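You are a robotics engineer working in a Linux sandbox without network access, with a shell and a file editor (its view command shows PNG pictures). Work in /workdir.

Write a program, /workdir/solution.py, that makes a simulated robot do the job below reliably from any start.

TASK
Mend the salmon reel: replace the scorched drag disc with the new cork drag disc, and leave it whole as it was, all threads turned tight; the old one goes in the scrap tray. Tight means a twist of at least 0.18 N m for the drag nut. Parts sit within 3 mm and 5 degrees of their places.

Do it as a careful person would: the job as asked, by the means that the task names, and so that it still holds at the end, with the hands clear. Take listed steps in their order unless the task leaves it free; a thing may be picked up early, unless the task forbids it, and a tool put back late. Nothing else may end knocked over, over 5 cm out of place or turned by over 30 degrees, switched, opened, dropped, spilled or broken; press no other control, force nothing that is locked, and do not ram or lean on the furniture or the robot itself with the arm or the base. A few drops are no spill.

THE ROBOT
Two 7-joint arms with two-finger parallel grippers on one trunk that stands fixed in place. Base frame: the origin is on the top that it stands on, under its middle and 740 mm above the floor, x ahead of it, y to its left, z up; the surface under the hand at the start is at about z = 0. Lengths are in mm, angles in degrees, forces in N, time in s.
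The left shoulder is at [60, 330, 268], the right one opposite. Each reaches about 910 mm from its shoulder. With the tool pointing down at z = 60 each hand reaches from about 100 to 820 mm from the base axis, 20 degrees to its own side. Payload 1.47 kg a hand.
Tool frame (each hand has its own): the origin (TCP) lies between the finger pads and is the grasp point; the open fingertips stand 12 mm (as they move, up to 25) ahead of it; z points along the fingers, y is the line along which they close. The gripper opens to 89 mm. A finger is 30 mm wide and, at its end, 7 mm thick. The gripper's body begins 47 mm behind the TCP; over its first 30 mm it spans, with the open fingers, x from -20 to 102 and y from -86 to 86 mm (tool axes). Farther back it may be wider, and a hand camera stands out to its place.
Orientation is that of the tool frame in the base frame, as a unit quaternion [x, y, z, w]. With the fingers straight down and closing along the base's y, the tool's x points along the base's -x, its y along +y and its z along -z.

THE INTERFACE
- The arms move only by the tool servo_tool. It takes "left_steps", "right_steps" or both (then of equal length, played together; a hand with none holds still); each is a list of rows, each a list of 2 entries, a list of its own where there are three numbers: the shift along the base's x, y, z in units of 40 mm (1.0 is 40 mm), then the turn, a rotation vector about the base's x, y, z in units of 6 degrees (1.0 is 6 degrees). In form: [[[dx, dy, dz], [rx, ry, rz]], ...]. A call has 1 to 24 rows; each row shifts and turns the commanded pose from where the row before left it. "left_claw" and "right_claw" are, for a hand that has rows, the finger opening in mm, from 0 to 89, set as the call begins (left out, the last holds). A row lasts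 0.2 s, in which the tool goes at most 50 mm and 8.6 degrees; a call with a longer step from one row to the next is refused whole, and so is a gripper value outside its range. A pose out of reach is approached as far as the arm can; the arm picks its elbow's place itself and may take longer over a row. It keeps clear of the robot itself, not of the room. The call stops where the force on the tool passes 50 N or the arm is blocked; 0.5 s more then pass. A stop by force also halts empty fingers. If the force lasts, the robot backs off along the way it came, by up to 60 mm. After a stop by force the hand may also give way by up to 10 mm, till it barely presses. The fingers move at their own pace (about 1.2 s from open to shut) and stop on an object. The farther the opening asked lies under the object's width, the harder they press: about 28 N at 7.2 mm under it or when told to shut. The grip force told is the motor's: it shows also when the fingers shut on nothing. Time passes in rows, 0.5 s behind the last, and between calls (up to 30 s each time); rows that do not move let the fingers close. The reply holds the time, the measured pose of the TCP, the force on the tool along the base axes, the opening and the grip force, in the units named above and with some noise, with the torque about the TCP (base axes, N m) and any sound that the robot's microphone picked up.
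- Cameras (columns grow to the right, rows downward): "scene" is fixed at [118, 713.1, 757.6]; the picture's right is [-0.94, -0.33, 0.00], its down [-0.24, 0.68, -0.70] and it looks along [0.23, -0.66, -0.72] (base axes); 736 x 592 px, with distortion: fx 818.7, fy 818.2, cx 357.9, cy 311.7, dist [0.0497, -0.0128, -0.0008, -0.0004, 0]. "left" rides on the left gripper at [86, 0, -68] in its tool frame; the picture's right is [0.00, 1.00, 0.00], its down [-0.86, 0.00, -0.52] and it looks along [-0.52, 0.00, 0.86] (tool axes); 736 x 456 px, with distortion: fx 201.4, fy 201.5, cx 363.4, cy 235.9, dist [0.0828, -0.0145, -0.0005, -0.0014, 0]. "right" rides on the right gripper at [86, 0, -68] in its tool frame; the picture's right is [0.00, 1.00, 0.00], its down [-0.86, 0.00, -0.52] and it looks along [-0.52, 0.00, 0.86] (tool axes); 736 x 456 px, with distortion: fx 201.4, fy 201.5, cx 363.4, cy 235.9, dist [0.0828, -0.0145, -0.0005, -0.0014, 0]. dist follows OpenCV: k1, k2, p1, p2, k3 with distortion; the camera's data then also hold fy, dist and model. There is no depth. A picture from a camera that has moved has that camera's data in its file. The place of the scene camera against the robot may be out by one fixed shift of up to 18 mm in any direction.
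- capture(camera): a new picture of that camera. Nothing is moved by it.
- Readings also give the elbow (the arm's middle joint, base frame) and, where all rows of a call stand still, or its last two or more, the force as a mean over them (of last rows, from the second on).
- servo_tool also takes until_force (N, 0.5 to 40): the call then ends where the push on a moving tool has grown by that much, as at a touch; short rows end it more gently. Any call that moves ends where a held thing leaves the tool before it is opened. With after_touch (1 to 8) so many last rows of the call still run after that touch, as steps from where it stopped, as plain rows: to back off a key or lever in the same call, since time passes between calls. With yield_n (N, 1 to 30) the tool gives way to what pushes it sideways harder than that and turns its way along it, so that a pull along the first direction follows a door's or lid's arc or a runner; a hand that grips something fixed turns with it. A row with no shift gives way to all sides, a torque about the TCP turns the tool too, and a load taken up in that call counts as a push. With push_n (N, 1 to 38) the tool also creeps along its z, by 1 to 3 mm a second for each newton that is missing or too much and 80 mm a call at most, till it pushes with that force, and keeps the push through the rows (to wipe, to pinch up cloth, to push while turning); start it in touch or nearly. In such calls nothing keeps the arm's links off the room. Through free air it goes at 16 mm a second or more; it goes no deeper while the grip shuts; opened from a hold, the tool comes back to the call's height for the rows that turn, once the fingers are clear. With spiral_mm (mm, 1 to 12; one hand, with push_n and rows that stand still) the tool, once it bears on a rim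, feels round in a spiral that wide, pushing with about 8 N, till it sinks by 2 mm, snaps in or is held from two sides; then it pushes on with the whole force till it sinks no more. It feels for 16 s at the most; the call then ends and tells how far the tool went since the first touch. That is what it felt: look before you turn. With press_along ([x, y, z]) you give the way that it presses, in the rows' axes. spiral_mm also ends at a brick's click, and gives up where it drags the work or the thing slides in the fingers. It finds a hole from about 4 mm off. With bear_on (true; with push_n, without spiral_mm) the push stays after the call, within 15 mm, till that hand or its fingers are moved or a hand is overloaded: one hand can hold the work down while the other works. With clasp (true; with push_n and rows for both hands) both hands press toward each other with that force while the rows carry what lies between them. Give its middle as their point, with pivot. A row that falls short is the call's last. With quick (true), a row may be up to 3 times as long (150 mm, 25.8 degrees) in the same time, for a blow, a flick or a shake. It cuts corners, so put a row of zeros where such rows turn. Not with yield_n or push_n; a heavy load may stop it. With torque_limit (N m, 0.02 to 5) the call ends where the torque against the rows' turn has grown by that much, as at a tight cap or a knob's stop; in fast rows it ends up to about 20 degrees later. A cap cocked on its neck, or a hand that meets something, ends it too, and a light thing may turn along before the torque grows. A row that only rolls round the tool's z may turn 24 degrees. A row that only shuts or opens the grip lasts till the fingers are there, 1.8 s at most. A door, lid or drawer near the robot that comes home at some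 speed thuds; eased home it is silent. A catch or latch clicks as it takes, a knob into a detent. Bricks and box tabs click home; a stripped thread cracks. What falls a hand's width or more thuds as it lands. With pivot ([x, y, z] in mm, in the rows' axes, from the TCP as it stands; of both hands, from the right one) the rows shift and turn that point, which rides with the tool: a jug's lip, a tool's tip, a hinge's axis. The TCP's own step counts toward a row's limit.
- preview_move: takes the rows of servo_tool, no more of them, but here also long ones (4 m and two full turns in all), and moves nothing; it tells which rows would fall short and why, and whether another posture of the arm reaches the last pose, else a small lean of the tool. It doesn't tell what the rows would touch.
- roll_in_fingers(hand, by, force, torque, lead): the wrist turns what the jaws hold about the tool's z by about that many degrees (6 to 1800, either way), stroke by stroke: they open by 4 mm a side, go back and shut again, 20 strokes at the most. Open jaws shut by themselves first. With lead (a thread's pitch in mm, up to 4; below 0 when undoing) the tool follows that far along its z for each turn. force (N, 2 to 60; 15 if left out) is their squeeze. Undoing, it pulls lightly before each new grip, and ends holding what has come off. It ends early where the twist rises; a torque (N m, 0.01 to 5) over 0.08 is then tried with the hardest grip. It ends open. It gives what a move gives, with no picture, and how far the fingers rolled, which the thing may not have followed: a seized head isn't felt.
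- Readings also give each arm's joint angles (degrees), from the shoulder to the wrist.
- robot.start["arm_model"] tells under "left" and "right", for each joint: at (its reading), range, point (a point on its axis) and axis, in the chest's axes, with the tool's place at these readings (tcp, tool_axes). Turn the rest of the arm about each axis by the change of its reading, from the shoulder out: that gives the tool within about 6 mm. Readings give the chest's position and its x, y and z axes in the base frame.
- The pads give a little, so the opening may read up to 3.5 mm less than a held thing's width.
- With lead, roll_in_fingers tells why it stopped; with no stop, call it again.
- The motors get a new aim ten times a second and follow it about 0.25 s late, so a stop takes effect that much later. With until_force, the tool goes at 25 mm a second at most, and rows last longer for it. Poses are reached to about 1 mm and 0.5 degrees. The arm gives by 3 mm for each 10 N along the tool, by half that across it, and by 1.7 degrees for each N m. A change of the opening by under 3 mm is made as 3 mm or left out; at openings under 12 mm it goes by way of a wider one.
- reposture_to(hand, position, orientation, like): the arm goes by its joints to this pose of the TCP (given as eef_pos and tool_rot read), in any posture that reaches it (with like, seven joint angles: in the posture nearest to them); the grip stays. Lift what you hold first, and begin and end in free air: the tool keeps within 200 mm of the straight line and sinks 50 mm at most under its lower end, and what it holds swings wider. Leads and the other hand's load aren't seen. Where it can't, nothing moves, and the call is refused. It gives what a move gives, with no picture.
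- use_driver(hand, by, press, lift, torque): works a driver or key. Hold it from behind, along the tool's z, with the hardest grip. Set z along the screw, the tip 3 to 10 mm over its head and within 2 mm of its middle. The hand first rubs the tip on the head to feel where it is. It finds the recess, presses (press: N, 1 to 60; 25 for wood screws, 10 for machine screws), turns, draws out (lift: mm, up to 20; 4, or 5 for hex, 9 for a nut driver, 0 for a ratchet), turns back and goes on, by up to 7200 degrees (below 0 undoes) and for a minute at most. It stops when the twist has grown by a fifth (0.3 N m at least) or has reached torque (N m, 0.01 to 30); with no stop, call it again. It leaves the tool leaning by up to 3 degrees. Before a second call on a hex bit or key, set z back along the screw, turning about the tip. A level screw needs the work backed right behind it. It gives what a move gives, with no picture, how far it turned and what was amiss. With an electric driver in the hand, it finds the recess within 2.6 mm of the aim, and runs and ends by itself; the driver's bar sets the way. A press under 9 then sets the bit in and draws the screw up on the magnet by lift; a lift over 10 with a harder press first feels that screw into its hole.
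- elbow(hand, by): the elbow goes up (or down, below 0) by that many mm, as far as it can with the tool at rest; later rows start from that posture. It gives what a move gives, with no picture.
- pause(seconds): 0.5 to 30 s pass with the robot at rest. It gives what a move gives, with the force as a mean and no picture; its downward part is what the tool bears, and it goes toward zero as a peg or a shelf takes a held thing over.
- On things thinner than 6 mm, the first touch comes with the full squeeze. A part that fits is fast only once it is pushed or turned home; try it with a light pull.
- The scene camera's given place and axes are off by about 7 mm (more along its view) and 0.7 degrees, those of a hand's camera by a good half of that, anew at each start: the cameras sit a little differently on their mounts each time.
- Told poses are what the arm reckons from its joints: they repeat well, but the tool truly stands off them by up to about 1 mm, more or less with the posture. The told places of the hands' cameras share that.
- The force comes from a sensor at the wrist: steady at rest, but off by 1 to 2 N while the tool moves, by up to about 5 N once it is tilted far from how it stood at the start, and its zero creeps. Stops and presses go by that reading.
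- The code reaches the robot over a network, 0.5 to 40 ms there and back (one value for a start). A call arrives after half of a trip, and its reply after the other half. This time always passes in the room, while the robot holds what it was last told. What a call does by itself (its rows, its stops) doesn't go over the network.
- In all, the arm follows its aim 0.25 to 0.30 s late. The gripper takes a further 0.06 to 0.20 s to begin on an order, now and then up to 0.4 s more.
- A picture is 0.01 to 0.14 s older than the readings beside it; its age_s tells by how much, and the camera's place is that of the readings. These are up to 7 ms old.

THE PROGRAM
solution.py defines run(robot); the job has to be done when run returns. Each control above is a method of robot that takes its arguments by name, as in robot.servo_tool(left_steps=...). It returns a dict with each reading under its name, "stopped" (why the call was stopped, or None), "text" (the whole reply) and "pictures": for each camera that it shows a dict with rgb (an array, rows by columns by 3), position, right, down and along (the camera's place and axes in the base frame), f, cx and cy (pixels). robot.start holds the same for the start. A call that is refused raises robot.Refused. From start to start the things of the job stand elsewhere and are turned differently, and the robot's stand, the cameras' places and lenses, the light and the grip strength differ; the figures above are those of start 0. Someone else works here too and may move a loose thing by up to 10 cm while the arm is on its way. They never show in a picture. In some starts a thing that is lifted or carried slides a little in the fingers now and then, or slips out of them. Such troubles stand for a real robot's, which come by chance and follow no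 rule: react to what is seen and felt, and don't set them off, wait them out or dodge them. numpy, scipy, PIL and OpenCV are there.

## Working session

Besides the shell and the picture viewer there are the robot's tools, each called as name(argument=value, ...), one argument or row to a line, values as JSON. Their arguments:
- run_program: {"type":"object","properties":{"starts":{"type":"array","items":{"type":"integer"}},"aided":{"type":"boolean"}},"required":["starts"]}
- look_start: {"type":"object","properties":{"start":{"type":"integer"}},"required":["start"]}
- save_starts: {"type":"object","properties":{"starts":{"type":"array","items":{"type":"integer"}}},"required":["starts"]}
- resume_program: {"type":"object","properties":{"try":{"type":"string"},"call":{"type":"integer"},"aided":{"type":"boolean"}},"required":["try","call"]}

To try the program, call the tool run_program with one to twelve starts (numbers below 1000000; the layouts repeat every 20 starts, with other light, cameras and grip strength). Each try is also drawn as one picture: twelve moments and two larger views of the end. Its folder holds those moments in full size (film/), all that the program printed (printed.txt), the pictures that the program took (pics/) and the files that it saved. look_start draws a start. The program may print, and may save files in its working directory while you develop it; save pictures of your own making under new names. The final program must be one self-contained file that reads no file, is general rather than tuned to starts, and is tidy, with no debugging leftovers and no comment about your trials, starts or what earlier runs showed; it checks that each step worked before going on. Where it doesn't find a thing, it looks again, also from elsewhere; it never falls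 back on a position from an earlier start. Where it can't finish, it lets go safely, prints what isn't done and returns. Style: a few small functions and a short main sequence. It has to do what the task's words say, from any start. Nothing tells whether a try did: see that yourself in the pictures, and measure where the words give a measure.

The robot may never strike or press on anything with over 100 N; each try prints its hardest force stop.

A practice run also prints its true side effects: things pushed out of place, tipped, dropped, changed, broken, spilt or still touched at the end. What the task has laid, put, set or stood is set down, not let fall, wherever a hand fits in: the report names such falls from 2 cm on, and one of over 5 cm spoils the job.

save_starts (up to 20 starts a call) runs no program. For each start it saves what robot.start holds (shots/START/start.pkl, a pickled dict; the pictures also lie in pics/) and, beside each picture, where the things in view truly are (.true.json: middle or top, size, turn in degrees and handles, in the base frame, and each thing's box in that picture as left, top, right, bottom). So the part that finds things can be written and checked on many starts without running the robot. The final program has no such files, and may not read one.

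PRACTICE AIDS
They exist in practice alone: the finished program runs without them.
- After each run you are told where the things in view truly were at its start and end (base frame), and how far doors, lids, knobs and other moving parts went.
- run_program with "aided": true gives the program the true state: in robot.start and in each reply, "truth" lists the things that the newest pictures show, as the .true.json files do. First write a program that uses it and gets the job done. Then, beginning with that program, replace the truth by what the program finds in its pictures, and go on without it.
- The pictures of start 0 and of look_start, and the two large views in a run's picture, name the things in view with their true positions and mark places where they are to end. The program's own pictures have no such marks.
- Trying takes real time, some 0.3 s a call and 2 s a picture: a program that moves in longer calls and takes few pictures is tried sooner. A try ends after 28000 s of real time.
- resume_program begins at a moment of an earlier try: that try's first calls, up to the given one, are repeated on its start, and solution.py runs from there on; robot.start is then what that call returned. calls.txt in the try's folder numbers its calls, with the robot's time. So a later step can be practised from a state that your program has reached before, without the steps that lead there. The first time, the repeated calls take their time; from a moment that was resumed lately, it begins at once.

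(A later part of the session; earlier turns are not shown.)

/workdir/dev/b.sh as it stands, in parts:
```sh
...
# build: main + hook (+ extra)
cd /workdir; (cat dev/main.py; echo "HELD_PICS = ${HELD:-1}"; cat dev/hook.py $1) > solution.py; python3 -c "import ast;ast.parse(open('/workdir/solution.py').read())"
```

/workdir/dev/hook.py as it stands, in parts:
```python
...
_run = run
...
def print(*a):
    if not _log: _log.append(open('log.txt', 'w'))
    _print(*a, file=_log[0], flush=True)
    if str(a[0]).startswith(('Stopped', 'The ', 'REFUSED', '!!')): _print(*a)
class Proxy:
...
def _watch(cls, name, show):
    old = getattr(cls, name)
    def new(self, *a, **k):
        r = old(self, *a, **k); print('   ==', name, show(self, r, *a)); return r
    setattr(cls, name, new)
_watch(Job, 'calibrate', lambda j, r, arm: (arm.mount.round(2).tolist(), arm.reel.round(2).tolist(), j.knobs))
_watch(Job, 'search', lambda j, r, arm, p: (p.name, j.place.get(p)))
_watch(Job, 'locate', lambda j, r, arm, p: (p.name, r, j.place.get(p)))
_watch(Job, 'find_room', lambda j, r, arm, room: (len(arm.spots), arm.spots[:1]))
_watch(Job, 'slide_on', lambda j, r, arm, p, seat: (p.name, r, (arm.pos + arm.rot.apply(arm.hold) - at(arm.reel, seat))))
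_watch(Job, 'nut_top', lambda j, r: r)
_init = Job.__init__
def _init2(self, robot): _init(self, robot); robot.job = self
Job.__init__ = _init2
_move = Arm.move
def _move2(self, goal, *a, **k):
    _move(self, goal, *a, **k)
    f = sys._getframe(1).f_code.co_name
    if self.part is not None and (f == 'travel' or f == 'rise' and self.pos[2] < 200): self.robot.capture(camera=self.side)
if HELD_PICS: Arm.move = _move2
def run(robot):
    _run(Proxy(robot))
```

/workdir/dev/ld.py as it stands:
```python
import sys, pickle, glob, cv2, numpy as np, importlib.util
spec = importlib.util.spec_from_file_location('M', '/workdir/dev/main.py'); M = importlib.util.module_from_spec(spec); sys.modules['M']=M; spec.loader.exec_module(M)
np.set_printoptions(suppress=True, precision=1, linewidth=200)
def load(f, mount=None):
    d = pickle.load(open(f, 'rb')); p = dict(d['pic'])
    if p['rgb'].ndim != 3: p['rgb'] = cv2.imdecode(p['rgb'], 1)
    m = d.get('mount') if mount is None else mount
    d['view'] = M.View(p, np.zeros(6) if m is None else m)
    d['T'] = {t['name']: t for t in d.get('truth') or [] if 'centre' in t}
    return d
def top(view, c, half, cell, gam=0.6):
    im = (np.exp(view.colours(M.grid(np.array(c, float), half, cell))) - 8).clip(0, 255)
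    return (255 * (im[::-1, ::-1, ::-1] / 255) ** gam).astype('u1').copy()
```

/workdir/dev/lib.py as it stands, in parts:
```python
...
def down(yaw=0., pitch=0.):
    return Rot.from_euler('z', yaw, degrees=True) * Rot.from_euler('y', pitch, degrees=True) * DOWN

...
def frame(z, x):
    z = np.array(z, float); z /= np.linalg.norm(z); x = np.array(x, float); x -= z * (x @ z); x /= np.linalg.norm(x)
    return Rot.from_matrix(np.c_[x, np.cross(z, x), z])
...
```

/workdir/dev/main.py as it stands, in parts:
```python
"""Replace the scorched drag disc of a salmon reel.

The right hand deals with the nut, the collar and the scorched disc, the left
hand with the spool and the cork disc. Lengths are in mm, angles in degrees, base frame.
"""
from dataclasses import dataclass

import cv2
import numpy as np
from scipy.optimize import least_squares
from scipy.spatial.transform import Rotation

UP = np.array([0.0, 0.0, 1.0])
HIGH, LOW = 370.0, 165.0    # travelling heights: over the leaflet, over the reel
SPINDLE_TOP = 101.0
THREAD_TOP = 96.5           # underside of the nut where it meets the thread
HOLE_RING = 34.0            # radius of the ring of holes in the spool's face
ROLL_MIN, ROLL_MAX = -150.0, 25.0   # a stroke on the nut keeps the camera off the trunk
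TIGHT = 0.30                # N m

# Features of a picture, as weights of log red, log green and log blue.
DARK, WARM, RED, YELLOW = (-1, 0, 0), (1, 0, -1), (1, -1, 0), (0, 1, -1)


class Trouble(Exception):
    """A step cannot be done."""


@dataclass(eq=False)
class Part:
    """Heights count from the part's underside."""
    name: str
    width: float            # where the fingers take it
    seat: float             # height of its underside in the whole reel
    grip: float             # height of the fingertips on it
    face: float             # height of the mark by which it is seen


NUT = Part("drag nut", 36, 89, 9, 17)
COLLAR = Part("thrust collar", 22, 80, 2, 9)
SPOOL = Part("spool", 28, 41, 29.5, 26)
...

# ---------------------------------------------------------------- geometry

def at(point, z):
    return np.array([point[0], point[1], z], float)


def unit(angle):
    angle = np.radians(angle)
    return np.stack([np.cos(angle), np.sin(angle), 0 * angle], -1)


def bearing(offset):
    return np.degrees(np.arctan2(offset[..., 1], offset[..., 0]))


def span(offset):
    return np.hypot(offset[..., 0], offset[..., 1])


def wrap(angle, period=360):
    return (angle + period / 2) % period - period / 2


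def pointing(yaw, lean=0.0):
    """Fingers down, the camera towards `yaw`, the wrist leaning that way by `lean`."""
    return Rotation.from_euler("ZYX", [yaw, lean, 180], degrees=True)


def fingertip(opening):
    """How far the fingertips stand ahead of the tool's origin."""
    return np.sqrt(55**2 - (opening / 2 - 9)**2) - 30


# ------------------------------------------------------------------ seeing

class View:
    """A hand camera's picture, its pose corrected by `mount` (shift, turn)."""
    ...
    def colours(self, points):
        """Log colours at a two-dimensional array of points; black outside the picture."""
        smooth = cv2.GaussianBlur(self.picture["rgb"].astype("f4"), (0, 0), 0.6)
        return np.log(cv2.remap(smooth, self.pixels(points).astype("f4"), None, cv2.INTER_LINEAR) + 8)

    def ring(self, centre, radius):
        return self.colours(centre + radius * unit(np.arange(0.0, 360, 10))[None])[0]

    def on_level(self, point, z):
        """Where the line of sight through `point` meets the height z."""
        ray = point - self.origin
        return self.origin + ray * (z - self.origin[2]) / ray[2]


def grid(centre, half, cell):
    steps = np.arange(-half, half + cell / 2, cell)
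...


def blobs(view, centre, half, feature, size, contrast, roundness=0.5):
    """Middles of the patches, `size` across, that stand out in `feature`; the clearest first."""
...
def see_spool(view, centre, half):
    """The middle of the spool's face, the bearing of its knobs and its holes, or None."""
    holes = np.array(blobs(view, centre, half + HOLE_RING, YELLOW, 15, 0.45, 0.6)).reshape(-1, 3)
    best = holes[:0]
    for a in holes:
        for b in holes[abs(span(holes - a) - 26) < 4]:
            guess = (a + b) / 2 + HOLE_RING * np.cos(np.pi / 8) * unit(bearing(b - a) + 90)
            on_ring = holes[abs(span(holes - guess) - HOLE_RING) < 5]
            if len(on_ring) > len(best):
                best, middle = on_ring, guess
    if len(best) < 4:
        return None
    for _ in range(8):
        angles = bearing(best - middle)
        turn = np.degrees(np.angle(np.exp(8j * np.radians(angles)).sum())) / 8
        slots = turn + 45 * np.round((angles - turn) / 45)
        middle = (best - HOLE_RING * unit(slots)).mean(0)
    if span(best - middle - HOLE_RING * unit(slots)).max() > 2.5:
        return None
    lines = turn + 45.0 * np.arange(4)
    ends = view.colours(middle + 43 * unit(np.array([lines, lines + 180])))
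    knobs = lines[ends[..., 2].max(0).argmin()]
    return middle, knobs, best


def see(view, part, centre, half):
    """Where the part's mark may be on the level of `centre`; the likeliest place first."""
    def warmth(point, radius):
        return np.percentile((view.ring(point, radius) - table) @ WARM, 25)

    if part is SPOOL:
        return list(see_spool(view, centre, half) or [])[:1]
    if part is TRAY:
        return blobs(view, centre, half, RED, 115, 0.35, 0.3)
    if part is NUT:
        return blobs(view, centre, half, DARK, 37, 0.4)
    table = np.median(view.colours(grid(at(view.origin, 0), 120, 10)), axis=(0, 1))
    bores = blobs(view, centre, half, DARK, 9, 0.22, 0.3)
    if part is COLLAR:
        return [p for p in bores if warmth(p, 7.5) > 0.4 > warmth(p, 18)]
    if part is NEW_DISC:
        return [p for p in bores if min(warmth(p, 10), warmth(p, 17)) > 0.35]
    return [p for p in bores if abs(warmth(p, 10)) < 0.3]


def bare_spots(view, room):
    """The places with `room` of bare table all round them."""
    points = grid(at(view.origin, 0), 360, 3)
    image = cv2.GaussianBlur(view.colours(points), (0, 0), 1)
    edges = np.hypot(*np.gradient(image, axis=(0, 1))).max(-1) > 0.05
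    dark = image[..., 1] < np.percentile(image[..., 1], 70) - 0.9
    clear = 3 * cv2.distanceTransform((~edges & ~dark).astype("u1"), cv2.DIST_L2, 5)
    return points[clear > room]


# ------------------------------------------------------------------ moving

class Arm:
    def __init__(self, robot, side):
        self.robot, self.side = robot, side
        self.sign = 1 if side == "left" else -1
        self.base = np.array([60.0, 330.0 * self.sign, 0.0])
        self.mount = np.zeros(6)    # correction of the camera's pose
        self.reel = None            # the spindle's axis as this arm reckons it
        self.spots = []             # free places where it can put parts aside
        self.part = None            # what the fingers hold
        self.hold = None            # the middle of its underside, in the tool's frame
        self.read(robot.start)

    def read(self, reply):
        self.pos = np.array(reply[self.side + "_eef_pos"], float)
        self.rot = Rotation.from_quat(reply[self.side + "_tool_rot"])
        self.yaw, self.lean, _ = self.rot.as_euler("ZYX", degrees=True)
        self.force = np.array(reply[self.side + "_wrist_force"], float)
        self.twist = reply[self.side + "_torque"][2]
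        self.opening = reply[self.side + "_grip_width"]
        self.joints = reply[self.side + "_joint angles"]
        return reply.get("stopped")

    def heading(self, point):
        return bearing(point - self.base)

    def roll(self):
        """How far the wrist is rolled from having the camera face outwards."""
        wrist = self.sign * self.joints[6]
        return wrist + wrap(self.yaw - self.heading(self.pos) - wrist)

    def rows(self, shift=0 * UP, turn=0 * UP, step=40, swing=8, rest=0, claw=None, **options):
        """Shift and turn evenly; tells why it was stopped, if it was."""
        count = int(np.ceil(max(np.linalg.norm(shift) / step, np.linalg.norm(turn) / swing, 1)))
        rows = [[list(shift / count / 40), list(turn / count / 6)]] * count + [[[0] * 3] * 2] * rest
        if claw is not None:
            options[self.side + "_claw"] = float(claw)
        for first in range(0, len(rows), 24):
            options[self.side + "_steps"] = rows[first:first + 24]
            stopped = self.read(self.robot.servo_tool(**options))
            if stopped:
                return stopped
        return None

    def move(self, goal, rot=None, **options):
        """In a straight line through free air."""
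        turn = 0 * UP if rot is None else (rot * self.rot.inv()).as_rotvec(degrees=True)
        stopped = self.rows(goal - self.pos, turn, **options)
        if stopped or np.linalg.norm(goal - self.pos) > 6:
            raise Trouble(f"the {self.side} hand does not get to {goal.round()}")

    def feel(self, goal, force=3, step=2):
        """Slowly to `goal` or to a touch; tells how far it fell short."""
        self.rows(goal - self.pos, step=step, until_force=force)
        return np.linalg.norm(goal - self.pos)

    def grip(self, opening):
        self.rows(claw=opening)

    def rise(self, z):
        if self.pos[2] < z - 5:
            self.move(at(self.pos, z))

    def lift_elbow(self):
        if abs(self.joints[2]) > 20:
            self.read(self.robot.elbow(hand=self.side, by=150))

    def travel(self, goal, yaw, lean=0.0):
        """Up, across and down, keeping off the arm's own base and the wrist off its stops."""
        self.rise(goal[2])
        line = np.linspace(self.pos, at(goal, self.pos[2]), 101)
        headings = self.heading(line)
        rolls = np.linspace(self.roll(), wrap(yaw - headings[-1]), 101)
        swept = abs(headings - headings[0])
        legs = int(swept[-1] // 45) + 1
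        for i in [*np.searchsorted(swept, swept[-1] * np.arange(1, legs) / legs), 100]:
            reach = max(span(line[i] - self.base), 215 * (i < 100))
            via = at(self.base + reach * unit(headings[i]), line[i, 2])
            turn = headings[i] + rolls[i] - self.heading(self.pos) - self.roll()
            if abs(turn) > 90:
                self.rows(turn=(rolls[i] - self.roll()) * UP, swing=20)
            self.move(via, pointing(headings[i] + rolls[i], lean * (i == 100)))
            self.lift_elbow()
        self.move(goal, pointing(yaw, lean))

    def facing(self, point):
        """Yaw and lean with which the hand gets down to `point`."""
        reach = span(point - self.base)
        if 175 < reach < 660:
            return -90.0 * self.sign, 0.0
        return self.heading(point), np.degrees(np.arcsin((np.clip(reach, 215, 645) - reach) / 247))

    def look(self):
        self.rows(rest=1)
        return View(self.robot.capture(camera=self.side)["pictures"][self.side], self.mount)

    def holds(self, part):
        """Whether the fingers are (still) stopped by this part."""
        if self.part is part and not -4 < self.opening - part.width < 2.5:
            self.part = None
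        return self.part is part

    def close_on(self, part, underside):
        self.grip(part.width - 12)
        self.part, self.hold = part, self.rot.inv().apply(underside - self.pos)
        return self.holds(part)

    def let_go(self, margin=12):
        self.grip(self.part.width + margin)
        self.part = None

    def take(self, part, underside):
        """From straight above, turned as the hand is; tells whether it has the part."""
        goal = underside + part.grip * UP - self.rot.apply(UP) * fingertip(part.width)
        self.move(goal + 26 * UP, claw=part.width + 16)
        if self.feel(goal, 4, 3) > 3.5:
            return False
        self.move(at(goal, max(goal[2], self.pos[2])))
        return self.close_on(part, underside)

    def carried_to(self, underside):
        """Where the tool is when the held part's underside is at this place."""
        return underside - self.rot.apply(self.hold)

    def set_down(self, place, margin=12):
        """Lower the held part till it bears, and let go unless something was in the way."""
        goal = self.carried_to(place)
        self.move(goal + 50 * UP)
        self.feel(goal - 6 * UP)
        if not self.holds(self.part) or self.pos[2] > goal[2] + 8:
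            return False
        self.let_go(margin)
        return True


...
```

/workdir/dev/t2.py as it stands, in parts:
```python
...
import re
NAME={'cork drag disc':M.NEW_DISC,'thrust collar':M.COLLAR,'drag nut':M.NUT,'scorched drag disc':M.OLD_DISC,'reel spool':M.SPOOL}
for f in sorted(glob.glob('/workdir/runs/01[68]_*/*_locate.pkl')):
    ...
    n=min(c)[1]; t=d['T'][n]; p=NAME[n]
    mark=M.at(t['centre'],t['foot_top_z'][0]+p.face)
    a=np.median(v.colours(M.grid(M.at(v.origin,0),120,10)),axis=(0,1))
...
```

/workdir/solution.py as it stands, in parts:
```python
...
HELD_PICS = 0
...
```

```bash
cd /workdir && cp dev/main.py dev/main_tug.py && python3 - <<'E'
s = open('dev/main.py').read()
head, rest = s.split('# ---------------------------------------------------------------- geometry')
geo, rest = rest.split('# ------------------------------------------------------------------ seeing')
seeing, rest = rest.split('# ------------------------------------------------------------------ moving')

head = '''"""Replace the scorched drag disc of a salmon reel.

The right hand takes the reel apart and puts it together; the left hand fits the
cork disc. Lengths are in mm, angles in degrees, places in the base frame.
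"""
from dataclasses import dataclass

import cv2
import numpy as np
from scipy.optimize import least_squares
from scipy.spatial.transform import Rotation

UP = np.array([0.0, 0.0, 1.0])
HIGH, LOW = 370.0, 165.0    # heights of an empty hand: over the leaflet, over the reel
SPINDLE_TOP = 101.0
HOLE_RING = 34.0            # radius of the ring of holes in the spool's face
REST_TOP = 13.0             # height of the rest on which the cork disc waits
ROLL_MIN, ROLL_MAX = -150.0, 25.0   # a stroke on the nut keeps the camera off the trunk
TIGHT = 0.30                # N m

# Features of a picture, as weights of log red, log green and log blue.
DARK, WARM, RED, YELLOW = (-1, 0, 0), (1, 0, -1), (1, -1, 0), (0, 1, -1)


class Trouble(Exception):
    """A step cannot be done."""


class Slipped(Exception):
    """The held part has left the fingers."""


@dataclass(eq=False)
class Part:
    """Heights count from the part's underside."""
    name: str
    width: float            # where the fingers take it
    seat: float             # how high its underside lies on the spindle (the nut: unscrewed)
    grip: float             # height of the fingertips on it
    face: float             # height of the mark by which it is seen
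    slack: float = 10       # how much too high it may seem on its seat, having slid in the fingers
    carry: float = 36       # how high it is carried over the table


NUT = Part("drag nut", 36, 96.5, 8, 17, slack=4.3)
COLLAR = Part("thrust collar", 22, 80, 1.5, 9, slack=6)
SPOOL = Part("spool", 28, 41, 28, 26)
NEW_DISC = Part("cork disc", 46, 32, -3, 9)
OLD_DISC = Part("scorched disc", 46, 32, -3, 9, carry=60)
TRAY = Part("scrap tray", 90, 0, 0, 18)
NUT_TOP = 112.0             # in the whole reel


'''
seeing = seeing.replace('''        """Log colours at a two-dimensional array of points; black outside the picture."""
        smooth = cv2.GaussianBlur(self.picture["rgb"].astype("f4"), (0, 0), 0.6)
        return np.log(cv2.remap(smooth, self.pixels(points).astype("f4"), None, cv2.INTER_LINEAR) + 8)
''', '''        """Log colours, less the table's, at a 2-D array of points; black outside the picture."""
        smooth = cv2.GaussianBlur(self.picture["rgb"].astype("f4"), (0, 0), 0.6)
        table = np.median(np.log(smooth[:300:4, ::4] + 8), axis=(0, 1))
        seen = cv2.remap(smooth, self.pixels(points).astype("f4"), None, cv2.INTER_LINEAR)
        return np.log(seen + 8) - table
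''')
seeing = seeing.replace('''    holes = np.array(blobs(view, centre, half + HOLE_RING, YELLOW, 15, 0.45, 0.6)).reshape(-1, 3)
''', '''    holes = blobs(view, centre, half + HOLE_RING, YELLOW, 15, 0.45, 0.6)
    holes = np.array([p for p in holes if np.median(view.ring(p, 3) @ YELLOW) > 0.4]).reshape(-1, 3)
''')
seeing = seeing.replace('''    ends = view.colours(middle + 43 * unit(np.array([lines, lines + 180])))
    knobs = lines[ends[..., 2].max(0).argmin()]
    return middle, knobs, best
''', '''    yellow = view.colours(middle + HOLE_RING * unit(np.array([lines, lines + 180]))) @ YELLOW
    return middle, lines[yellow.max(0).argmin()], best
''')
seeing = seeing.replace('np.percentile((view.ring(point, radius) - table) @ WARM, 25)', 'np.percentile(view.ring(point, radius) @ WARM, 25)')
seeing = seeing.replace('    table = np.median(view.colours(grid(at(view.origin, 0), 120, 10)), axis=(0, 1))\n', '')
seeing = seeing.replace('warmth(p, 7.5) > 0.4 > warmth(p, 18)', 'warmth(p, 7.5) > 0.3 > warmth(p, 18)')
seeing = seeing.replace('''    return [p for p in bores if abs(warmth(p, 10)) < 0.3]
''', '''    return [p for p in bores if warmth(p, 10) < 0.4 and
            np.percentile(abs(view.ring(p, 18) - view.ring(p, 29)).max(-1), 25) > 0.15]
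''')
seeing = seeing[:seeing.index('def bare_spots')] + '''def bare_table(view):
    """Places on the table, and how much bare table there is all round each."""
    points = grid(at(view.origin, 0), 420, 3)
    image = cv2.GaussianBlur(view.colours(points), (0, 0), 1)
    edges = np.hypot(*np.gradient(image, axis=(0, 1))).max(-1) > 0.05
    bare = ~edges & (image[..., 1] > -0.9) & (np.ptp(image, axis=-1) < 0.2)
    room = 3 * cv2.distanceTransform(bare.astype("u1"), cv2.DIST_L2, 5)
    return points.reshape(-1, 3), room.ravel()


'''
moving = '''

class Arm:
    def __init__(self, robot, side):
        self.robot, self.side = robot, side
        self.sign = 1 if side == "left" else -1
        self.base = np.array([60.0, 330.0 * self.sign, 0.0])
        self.mount = np.zeros(6)    # correction of the camera's pose
        self.reel = None            # the spindle's axis as this arm reckons it
        self.part = None            # what the fingers hold
        self.hold = None            # the middle of its underside, in the tool's frame
        self.read(robot.start)

    def read(self, reply):
        self.pos = np.array(reply[self.side + "_eef_pos"], float)
        self.rot = Rotation.from_quat(reply[self.side + "_tool_rot"])
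        self.yaw, self.lean, _ = self.rot.as_euler("ZYX", degrees=True)
        self.twist = reply[self.side + "_torque"][2]
        self.opening = reply[self.side + "_grip_width"]
        self.joints = reply[self.side + "_joint angles"]
        if self.part and not self.stopped_by(self.part):
            self.part = None
            raise Slipped
        return reply.get("stopped")

    def stopped_by(self, part):
        return -4 < self.opening - part.width < 2.5

    def heading(self, point):
        return bearing(point - self.base)

    def roll(self):
        """How far the wrist is rolled from having the camera face outwards."""
        wrist = self.sign * self.joints[6]
        return wrist + wrap(self.yaw - self.heading(self.pos) - wrist)

    def rows(self, shift=0 * UP, turn=0 * UP, step=40, swing=8, rest=0, claw=None, **options):
        """Shift and turn evenly; tells why it was stopped, if it was."""
        count = int(np.ceil(max(np.linalg.norm(shift) / step, np.linalg.norm(turn) / swing, 1)))
        rows = [[list(shift / count / 40), list(turn / count / 6)]] * count + [[[0] * 3] * 2] * rest
        if claw is not None:
            options[self.side + "_claw"] = float(claw)
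        for first in range(0, len(rows), 24):
            options[self.side + "_steps"] = rows[first:first + 24]
            stopped = self.read(self.robot.servo_tool(**options))
            if stopped:
                return stopped
        return None

    def move(self, goal, rot=None, **options):
        """In a straight line through free air."""
        for near in 3, 6:
            turn = 0 * UP if rot is None else (rot * self.rot.inv()).as_rotvec(degrees=True)
            if self.rows(goal - self.pos, turn, **options):
                break
            if np.linalg.norm(goal - self.pos) < near:
                return
        raise Trouble(f"the {self.side} hand does not get to {goal.round()}")

    def feel(self, goal, force=3, step=2):
        """Slowly to `goal` or to a touch; tells how far it fell short."""
        self.rows(goal - self.pos, step=step, until_force=force)
        return np.linalg.norm(goal - self.pos)

    def grip(self, opening):
        self.rows(claw=opening)

    def rise(self, z):
        if self.pos[2] < z - 5:
            self.move(at(self.pos, z))

    def lift_elbow(self):
        if abs(self.joints[2]) > 20:
            self.read(self.robot.elbow(hand=self.side, by=150))

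    def follow(self, line, yaw, lean, bends=()):
        """Along a line, keeping off the arm's own base and the wrist off its stops."""
        last = len(line) - 1
        headings = self.heading(line)
        rolls = np.linspace(self.roll(), wrap(yaw - headings[-1]), len(line))
        leans = np.linspace(self.lean, lean, len(line))
        swept = abs(headings - headings[0])
        legs = int(swept[-1] // 45) + 1
        for i in sorted({*np.searchsorted(swept, swept[-1] * np.arange(1, legs) / legs), *bends, last}):
            reach = max(span(line[i] - self.base), 195 * (i < last))
            if abs(headings[i] + rolls[i] - self.heading(self.pos) - self.roll()) > 90:
                self.rows(turn=(rolls[i] - self.roll()) * UP, swing=20)
            via = at(self.base + reach * unit(headings[i]), line[i, 2])
            self.move(via, pointing(headings[i] + rolls[i], leans[i]))
            if i not in bends:
                self.lift_elbow()

    def travel(self, goal, yaw, lean=0.0):
        """The empty hand: up, across and down."""
        self.rise(max(goal[2], LOW))
        self.follow(np.linspace(self.pos, at(goal, self.pos[2]), 101), yaw, lean)
        self.move(goal, pointing(yaw, lean))

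    def carry(self, place, yaw, lean=0.0):
        """The held part: to above `place`, just clear of the reel and of what lies on the table."""
        line = np.linspace(self.pos, self.carried_to(place, pointing(yaw, lean)), 101)
        distance = span(line - self.reel)
        clear = np.interp(distance, [70, 145], [SPINDLE_TOP + 10, self.part.carry])
        line[:, 2] = clear - self.rot.apply(self.hold)[2]
        if line[0, 2] > self.pos[2] and self.feel(line[0], 15, 5) > 5:
            raise Trouble(f"the {self.part.name} is held fast")
        self.follow(line, yaw, lean, np.flatnonzero(np.diff(np.digitize(distance, [70, 145]))))

    def facing(self, point):
        """Yaw and lean with which the hand gets down to `point`, the camera clear of reel and robot."""
        reach = span(point - self.base)
        if not 175 < reach < 660:
            return self.heading(point), np.degrees(np.arcsin((np.clip(reach, 215, 645) - reach) / 247))
        robot = np.array([self.base, self.base * [1, -1, 1], 0 * UP])
        for yaw in -self.sign * np.array([90.0, 135, 180, -90, 45, -45, 0]):
            camera = point + np.outer([35, 70, 102], unit(yaw))
            if (span(camera - self.reel).min() > min(65, span(point - self.reel))
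                    and span(camera[-1] - robot).min() > 150 and abs(wrap(yaw - self.heading(point))) < 165):
                break
        return yaw, 0.0

    def look(self):
        self.rows(rest=1)
        return View(self.robot.capture(camera=self.side)["pictures"][self.side], self.mount)

    def close_on(self, part, underside):
        self.grip(part.width - 12)
        if self.stopped_by(part):
            self.part, self.hold = part, self.rot.inv().apply(underside - self.pos)
        return self.part is part

    def let_go(self, margin=12):
        width, self.part = self.part.width, None
        self.grip(width + margin)

    def take(self, part, underside):
        """From straight above, turned as the hand is; tells whether it has the part."""
        tips = underside + (part.grip + 15 * abs(np.sin(np.radians(self.lean)))) * UP
        goal = tips - self.rot.apply(UP) * fingertip(part.width)
        spare = fingertip(part.width) - fingertip(part.width + 16) + 0.7    # the tips advance in closing
        self.move(goal + 30 * UP, claw=part.width + 16)
        if self.feel(goal - spare * UP, 4, 2.5) < 14:
            self.move(at(goal, self.pos[2] + spare))
            if self.close_on(part, underside):
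                return True
            self.grip(part.width + 16)
        return False

    def carried_to(self, underside, rot=None):
        """Where the tool is when the held part's underside is at this place."""
        return underside - (self.rot if rot is None else rot).apply(self.hold)

    def set_down(self, place, margin=12):
        """Lower the held part till it bears, and let go unless something is under it."""
        goal = self.carried_to(place)
        self.feel(goal - 10 * UP)
        if self.pos[2] > goal[2] + 7.5:
            return False
        self.let_go(margin)
        return True

    def slide_on(self):
        """Bring the held part down over the spindle; tells whether it reached its seat."""
        entry, home = (self.carried_to(at(self.reel, z)) for z in (SPINDLE_TOP, self.part.seat))
        self.move(entry + 8 * UP)
        for _ in range(3):      # it may catch on the spindle's tip and on the step under the thread
            self.feel(at(self.pos, home[2] - 8))
            caught = self.pos[2]
            if caught > home[2] + 2.3:
                wide = 5 if caught > entry[2] - 3 else 2
                self.rows(rest=1, push_n=8, spiral_mm=wide, press_along=[0, 0, -1])
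            if self.pos[2] < home[2] + self.part.slack:
                return True
        return False


# ------------------------------------------------------------------ the job

class Job:
    def __init__(self, robot):
        self.robot = robot
        self.left, self.right = Arm(robot, "left"), Arm(robot, "right")
        self.place = {}     # where each thing was last known to be: the middle of its underside
        self.spots = []     # free places for the part in hand, the handiest first
        self.knobs = None   # bearing of the spool's knobs as last seen
        self.spool_yaw = 90.0   # yaw of the hand that holds the spool as it stood in the reel

    def stand_by(self, arm):
        arm.travel(np.array([320.0, 420.0 * arm.sign, HIGH]), 0)

    # Finding things

    def search(self, arm, part, level=0.0):
        """Look over the table until two lookouts agree on where the part is."""
        seen = []
        for x, y in (270, 130), (290, 300), (250, 20), (330, 450), (250, 220), (250, -100):
            arm.travel(np.array([x, y * arm.sign, HIGH]), 0)
            found = see(arm.look(), part, at(arm.pos, level + part.face) - [30, 0, 0], 420)
            for point in found:
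                if any(span(point - other) < 18 for other in seen):
                    self.place[part] = point - part.face * UP
                    return
            seen += found
        raise Trouble(f"the {part.name} is nowhere to be seen")

    def calibrate(self, arm):
        """Find the spindle's axis and the camera's true pose from the holes in the spool."""
        centre = at(self.place[SPOOL], SPOOL.seat + SPOOL.face)
        sights = []
        for roll, z in (60, 215), (145, 165), (60, 145), (-25, 165), (20, 200), (100, 200), (0, 180):
            arm.travel(at(centre, z), arm.heading(centre) + roll * arm.sign)
            view = arm.look()
            found = see_spool(view, centre, 40)
            if found:
                centre, self.knobs, holes = found
                sights.append((view, view.pixels(holes), bearing(holes - centre)))
            if len(sights) == 4:
                break
        else:
            raise Trouble("the holes of the spool cannot be made out")

        def misfit(x):
            errors = [x[:3] / 20, x[3:6] / 2]
            for view, pixels, angles in sights:
                slots = self.knobs + 45 * np.round((angles - self.knobs) / 45) + x[8]
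                holes = at(x[6:8], centre[2]) + HOLE_RING * unit(slots)
                errors.append((View(view.picture, x[:6]).pixels(holes) - pixels).ravel())
            return np.concatenate(errors)

        fit = least_squares(misfit, np.r_[arm.mount, centre[:2], 0], loss="soft_l1", f_scale=0.2)
        if np.median(abs(fit.fun)) > 0.5:
            raise Trouble("the views of the spool do not agree")
        arm.mount, arm.reel = fit.x[:6], at(fit.x[6:8], 0)
        self.knobs += fit.x[8]
        for part in NUT, COLLAR, SPOOL, OLD_DISC:
            self.place[part] = at(arm.reel, part.seat)

    def survey(self):
        left, right = self.left, self.right
        for arm in left, right:
            arm.rise(HIGH)
        self.stand_by(right)
        self.search(left, SPOOL, SPOOL.seat)
        self.calibrate(left)
        self.search(left, NEW_DISC, REST_TOP)
        self.stand_by(left)
        self.calibrate(right)
        self.spool_yaw = self.knobs % 180
        self.search(right, TRAY)

    def find_room(self, arm, part):
        """Look for bare places beside the reel; the nearest is kept for the spool."""
        arm.travel(np.array([280, arm.reel[1] + 230 * arm.sign, HIGH]), 0)
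        points, room = bare_table(arm.look())
        reach, aside = span(points - arm.base), (points[:, 1] - arm.reel[1]) * arm.sign
        handy = (reach > 190) & (reach < 520) & (aside > 140) & (points[:, 0] > 160)
        order = np.argsort(span(points - arm.reel))
        self.spots = points[order][(handy & (room > 66))[order]]
        if part is not SPOOL and len(self.spots):
            self.spots = self.spots[span(self.spots - self.spots[0]) > 110]

    def locate(self, arm, part):
        """Look at a loose part from two heights and end above it; tells whether it is there."""
        sights = []
        for z in 200, 90:
            mark = self.place[part] + part.face * UP
            yaw, lean = arm.facing(mark)
            above = mark + z * UP - 24 * pointing(yaw, lean).apply(UP) * [1, 1, 0]
            above[2] = max(above[2], 140 * (span(mark - arm.reel) < 130))
            if not sights or span(above - arm.pos) > 25:
                arm.travel(at(above, max(above[2], LOW)), yaw, lean)
            arm.move(above, pointing(yaw, lean), claw=70)
            view = arm.look()
            found = see(view, part, mark, 25 if sights else 130)
            if not found:
                return False
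            sights.append((view, min(found, key=lambda point: span(point - mark))))
            self.place[part] = sights[-1][1] - part.face * UP
        (far, a), (near, b) = sights
        levels = np.arange(0.0, 70)
        gaps = np.array([span(far.on_level(a, z) - near.on_level(b, z)) for z in levels + part.face])
        likely = (levels == 0) | ((levels == REST_TOP) & (part is NEW_DISC))
        mark = near.on_level(b, levels[np.argmin(gaps - 1.3 * likely)] + part.face)
        self.place[part] = mark - part.face * UP
        if part is SPOOL:
            self.knobs = (see_spool(near, mark, 12) or (mark, self.knobs))[1]
        return gaps.min() < 4

    # Handling parts

    def take_from_spindle(self, arm, part):
        if part is NUT:
            return self.unscrew()
        arm.travel(at(arm.reel, LOW), self.spool_yaw if part is SPOOL else -90 * arm.sign)
        return arm.take(part, at(arm.reel, part.seat))

    def pick_up(self, arm, part):
        """Grip the part, on the spindle or wherever it lies."""
        if span(self.place[part] - arm.reel) < 8:
            if self.take_from_spindle(arm, part):
                return
            self.place[part] = at(arm.reel, 0)
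        for _ in range(5):
            if not self.locate(arm, part):
                self.search(arm, part)
                continue
            if part is SPOOL and abs(arm.lean) < 2:     # the fingers go down between its knobs
                arm.rows(turn=wrap(self.knobs - arm.yaw, 180) * UP, swing=20)
            if arm.take(part, self.place[part]):
                return
        raise Trouble(f"the {part.name} cannot be picked up")

    def bring(self, arm, part, deliver):
        """Pick the part up and deliver it; begin afresh if that fails or the part slips."""
        for _ in range(6):
            try:
                self.pick_up(arm, part)
                if deliver(arm):
                    return
            except Slipped:
                print(f"The {part.name} has slipped out of the fingers.")
                self.place[part] = at(arm.pos, 0)
        raise Trouble(f"the {part.name} does not get to its place")

    def put_aside(self, arm, dwell=0):
        """Set the held part down on a bare place, first holding it just lifted for `dwell` seconds."""
        part, spots = arm.part, self.spots
        while len(spots):
            if dwell:
                arm.feel(arm.pos + 12 * UP, 15)
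                for _ in range(dwell // 30):
                    arm.read(self.robot.pause(seconds=30))
            arm.carry(spots[0], *arm.facing(spots[0]))
            if arm.set_down(spots[0]):
                self.place[part] = spots[0]
                return True
            spots = spots[span(spots - spots[0]) > 110]
        raise Trouble(f"there is no room to put the {part.name} aside")

    def fit(self, arm):
        """Bring the held part onto the spindle, or else put it back; tells whether it is on."""
        part = arm.part
        yaw = {NUT: arm.heading(arm.reel) + ROLL_MAX, SPOOL: self.spool_yaw}.get(part, -90 * arm.sign)
        self.spots = np.array([self.place[part]])
        arm.carry(arm.reel, yaw, arm.lean)
        if not arm.slide_on():
            return not self.put_aside(arm)
        self.place[part] = at(arm.reel, part.seat)
        if part is NUT:
            return self.screw_down()
        arm.let_go()
        return True

    def scrap(self, arm):
        """Set the held disc down in the tray; tells whether it is seen there afterwards."""
        for z in 115, 230, 230, 230:
            tray = self.place[TRAY]
            yaw, lean = arm.facing(tray)
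            arm.carry(tray - 40 * unit(yaw) * (lean == 0), yaw, lean)
            arm.rise(z)
            found = see(arm.look(), TRAY, at(tray, TRAY.face), 130)
            if found:
                self.place[TRAY] = at(found[0], 0)
                if span(found[0] - tray) < 20:
                    break
        else:
            raise Trouble("the scrap tray cannot be made out")
        floor = self.place[OLD_DISC] = at(self.place[TRAY], 4)
        arm.carry(floor, yaw, lean)
        if not arm.set_down(floor, 6):
            raise Trouble("the scorched disc does not go into the tray")
        arm.rise(LOW)
        view = arm.look()
        return bool(see(view, TRAY, at(floor, TRAY.face), 15) and see(view, OLD_DISC, floor + 9 * UP, 20))

    # The nut

    def regrip_nut(self, roll):
        """Open, wind the wrist back to `roll` and close again; tells whether the nut is there."""
        arm = self.right
        arm.part = None
        arm.grip(NUT.width + 14)
        arm.rows(turn=(roll - arm.roll()) * UP, swing=23.5)
        arm.lift_elbow()
        arm.move(at(arm.reel, NUT_TOP - 11 + fingertip(NUT.width)), pointing(arm.heading(arm.reel) + roll))
        return arm.close_on(NUT, at(arm.reel, NUT.seat))

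    def unscrew(self):
        """Turn the nut until a light pull lifts it; tells whether the hand has it."""
        arm = self.right
        arm.travel(at(arm.reel, LOW), arm.heading(arm.reel) + ROLL_MIN)
        arm.move(at(arm.reel, 148), claw=NUT.width + 16)
        if arm.feel(at(arm.reel, 126), 4, 3) > 4:
            return False
        for _ in range(24):
            if not self.regrip_nut(ROLL_MIN):
                return False
            start = arm.pos[2]
            arm.rows(turn=(ROLL_MAX - ROLL_MIN) * UP, swing=23.5, push_n=4, press_along=[0, 0, 1])
            if arm.pos[2] > start + 2.2 and arm.feel(at(arm.pos, max(arm.pos[2] + 7, start + 14)), 7, 1.5) < 3:
                return True
        raise Trouble("the drag nut does not come off")

    def screw_down(self):
        """Run the held nut down and pull it tight; tells whether it got tight."""
        arm = self.right
        for _ in range(32):
            if arm.roll() < ROLL_MIN + 30 and not self.regrip_nut(ROLL_MAX):
                return False
            axis = list(at(arm.reel, arm.pos[2]) - arm.pos)
            if arm.rows(turn=(ROLL_MIN - arm.roll()) * UP, pivot=axis, push_n=4, torque_limit=0.1):
                for step in range(10):
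                    arm.rows(turn=-2.5 * UP, rest=3)
                    if arm.twist > TIGHT:
                        arm.let_go(14)
                        return True
                    if step > 2 and arm.twist < 0.07:
                        break
        arm.let_go(14)
        return False

    def nut_top(self):
        """Feel how high the nut stands."""
        arm = self.right
        arm.move(at(arm.reel, LOW - 10))
        arm.grip(14)
        arm.feel(at(arm.reel, 128), 3, 1.5)
        return arm.pos[2] - fingertip(14)

    # The steps

    def take_off(self, part, dwell=0):
        self.find_room(self.right, part)
        self.bring(self.right, part, lambda arm: self.put_aside(arm, dwell))

    def fit_cork_disc(self):
        arm = self.left
        self.stand_by(self.right)
        self.bring(arm, NEW_DISC, self.fit)
        arm.travel(at(arm.reel, LOW), -90)
        if np.median(arm.look().ring(at(arm.reel, NEW_DISC.seat + NEW_DISC.face), 17) @ WARM) < 0.35:
            raise Trouble("the cork face is not to be seen on the spindle")
        self.stand_by(arm)

    def tighten_nut(self):
        self.bring(self.right, NUT, self.fit)
        if abs(self.nut_top() - NUT_TOP) > 2.5:
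            raise Trouble("the drag nut is tight but not at its place")

    def withdraw(self):
        """Set down whatever is still held, and take the hands clear."""
        for arm in self.left, self.right:
            try:
                if arm.part:
                    arm.feel(at(arm.pos, 15))
                    arm.let_go()
                arm.rise(260)
            except (Trouble, Slipped, self.robot.Refused) as trouble:
                print(f"The {arm.side} hand is not clear: {trouble!r}")


def run(robot):
    job = Job(robot)
    steps = [
        ("find the reel, the cork disc and the tray", job.survey),
        ("take off the drag nut", lambda: job.take_off(NUT)),
        ("take off the thrust collar", lambda: job.take_off(COLLAR)),
        # The old disc clings to the spool; held just off its seat, the spool lets it sink back.
        ("take off the spool", lambda: job.take_off(SPOOL, dwell=90)),
        ("put the scorched disc in the tray", lambda: job.bring(job.right, OLD_DISC, job.scrap)),
        ("fit the cork disc", job.fit_cork_disc),
        ("put back the spool", lambda: job.bring(job.right, SPOOL, job.fit)),
        ("put back the thrust collar", lambda: job.bring(job.right, COLLAR, job.fit)),
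        ("screw the drag nut tight", job.tighten_nut),
    ]
    for done, (_, step) in enumerate(steps):
        try:
            step()
        except (Trouble, robot.Refused) as trouble:
            print(f"Stopped: {trouble}. Not done: {'; '.join(name for name, _ in steps[done:])}.")
            break
    else:
        print("The reel is mended.")
    job.withdraw()
'''
open('dev/main.py','w').write(head + '# ---------------------------------------------------------------- geometry' + geo + '# ------------------------------------------------------------------ seeing' + seeing + '# ------------------------------------------------------------------ moving' + moving)

h = open('dev/hook.py').read()
h = h[:h.index("_watch(Job, 'calibrate'")] + '''_watch(Job, 'calibrate', lambda j, r, arm: (arm.mount.round(2).tolist(), arm.reel.round(2).tolist(), j.knobs))
_watch(Job, 'search', lambda j, r, arm, p, *a: (p.name, j.place.get(p)))
_watch(Job, 'locate', lambda j, r, arm, p: (p.name, r, j.place.get(p)))
_watch(Job, 'find_room', lambda j, r, arm, p: (p.name, len(j.spots), j.spots[:1] - arm.reel))
_watch(Arm, 'slide_on', lambda arm, r: (arm.part.name, r, (arm.pos + arm.rot.apply(arm.hold) - at(arm.reel, arm.part.seat))))
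_watch(Job, 'nut_top', lambda j, r: r)
_watch(Job, 'scrap', lambda j, r, arm: (r, j.place[TRAY]))
_init = Job.__init__
def _init2(self, robot): _init(self, robot); robot.job = self
Job.__init__ = _init2
_carry = Arm.carry
def _carry2(self, *a, **k):
    _carry(self, *a, **k)
    self.robot.capture(camera=self.side)
if HELD_PICS: Arm.carry = _carry2
def _pause(s, seconds):
    F = []
    for k in range(int(seconds // 3)):
        rep = s.r.pause(seconds=3); F.append(rep['right_wrist_force'][2]); s.n += 1
    print('   == pause', F, rep['right_grip_width'])
    return rep
Proxy.pause = _pause
def run(robot):
    try: _run(Proxy(robot))
    except Exception:
        print('!! ' + traceback.format_exc())
'''
open('dev/hook.py','w').write(h)
E
cat > dev/t3.py <<'E'
from ld import *
# spool detector on all saved spool pictures, and bare table maps
n=bad=0
for f in sorted(glob.glob('/workdir/runs/01[68]_*/*.pkl')):
    if not any(k in f for k in ('calibrate','locate','l_search')): continue
    d=load(f); v=d['view']; t=d['T'].get('reel spool')
    if not t or t['tilt']>3 or M.span(np.array(t['centre'])-d['pos'])>(300 if 'search' in f else 45): continue
    c=M.at(t['centre'],t['foot_top_z'][0]+26)
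    r=M.see_spool(v,c,40); n+=1
    if r is None or abs(M.wrap(r[1]-t['yaw'],180))>4 or M.span(r[0]-c)>(15 if 'search' in f else 7): bad+=1; print(f[14:], r and (r[0]-c, round(r[1]), len(r[2])), t['yaw'])
print(n,bad)
ims=[]
for f in sorted(glob.glob('/workdir/runs/018_*/*r_find_room.pkl')):
    d=load(f); v=d['view']; p,room=M.bare_table(v); k=int(len(room)**.5); room=room.reshape(k,k)[::-1,::-1]
    im=(np.exp(v.colours(p.reshape(k,k,3)))*150).clip(0,255)[::-1,::-1,::-1].astype('u1').copy()
    im[room==0]//=2; im[room>66,1]=255; ims.append(cv2.resize(im,None,fx=1.4,fy=1.4))
cv2.imwrite('a.png',np.vstack([np.hstack(ims[:3]),np.hstack(ims[3:6])]))
E
cd dev && python3 t3.py
```

```text
016_start11/011_l_search.pkl None -90.0
016_start11/015_l_search.pkl None -90.0
016_start11/020_l_calibrate.pkl None -90.0
016_start11/025_l_calibrate.pkl None -90.0
016_start11/029_l_calibrate.pkl None -90.0
016_start11/035_l_calibrate.pkl None -90.0
016_start11/045_l_calibrate.pkl None -90.0
016_start11/057_r_calibrate.pkl None -90.0
016_start2/011_l_search.pkl None -90.0
016_start2/015_l_search.pkl None -90.0
016_start2/020_l_search.pkl None -90.0
016_start2/031_l_search.pkl None -90.0
016_start4/056_r_calibrate.pkl None -90.0
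016_start7/011_l_search.pkl None -90.0
016_start7/021_l_search.pkl None -90.0
016_start7/033_l_calibrate.pkl None -90.0
016_start7/038_l_calibrate.pkl None -90.0
016_start7/042_l_calibrate.pkl None -90.0
018_start11/011_l_search.pkl None -90.0
018_start11/015_l_search.pkl None -90.0
018_start11/020_l_calibrate.pkl None -90.0
018_start11/025_l_calibrate.pkl None -90.0
018_start11/029_l_calibrate.pkl None -90.0
018_start11/035_l_calibrate.pkl None -90.0
018_start11/045_l_calibrate.pkl None -90.0
018_start11/057_r_calibrate.pkl None -90.0
018_start15/011_l_search.pkl None -90.0
018_start15/020_l_search.pkl None -90.0
018_start15/031_l_search.pkl None -90.0
018_start15/046_l_calibrate.pkl None -90.0
018_start15/075_r_calibrate.pkl None -90.0
018_start19/011_l_search.pkl None -90.0
018_start19/015_l_search.pkl None -90.0
018_start19/025_l_calibrate.pkl None -90.0
018_start19/052_r_calibrate.pkl None -90.0
018_start4/056_r_calibrate.pkl None -90.0
018_start7/011_l_search.pkl None -90.0
018_start7/021_l_search.pkl None -90.0
018_start7/038_l_calibrate.pkl None -90.0
018_start7/042_l_calibrate.pkl None -90.0
018_start7/058_r_calibrate.pkl None -90.0
145 41
```

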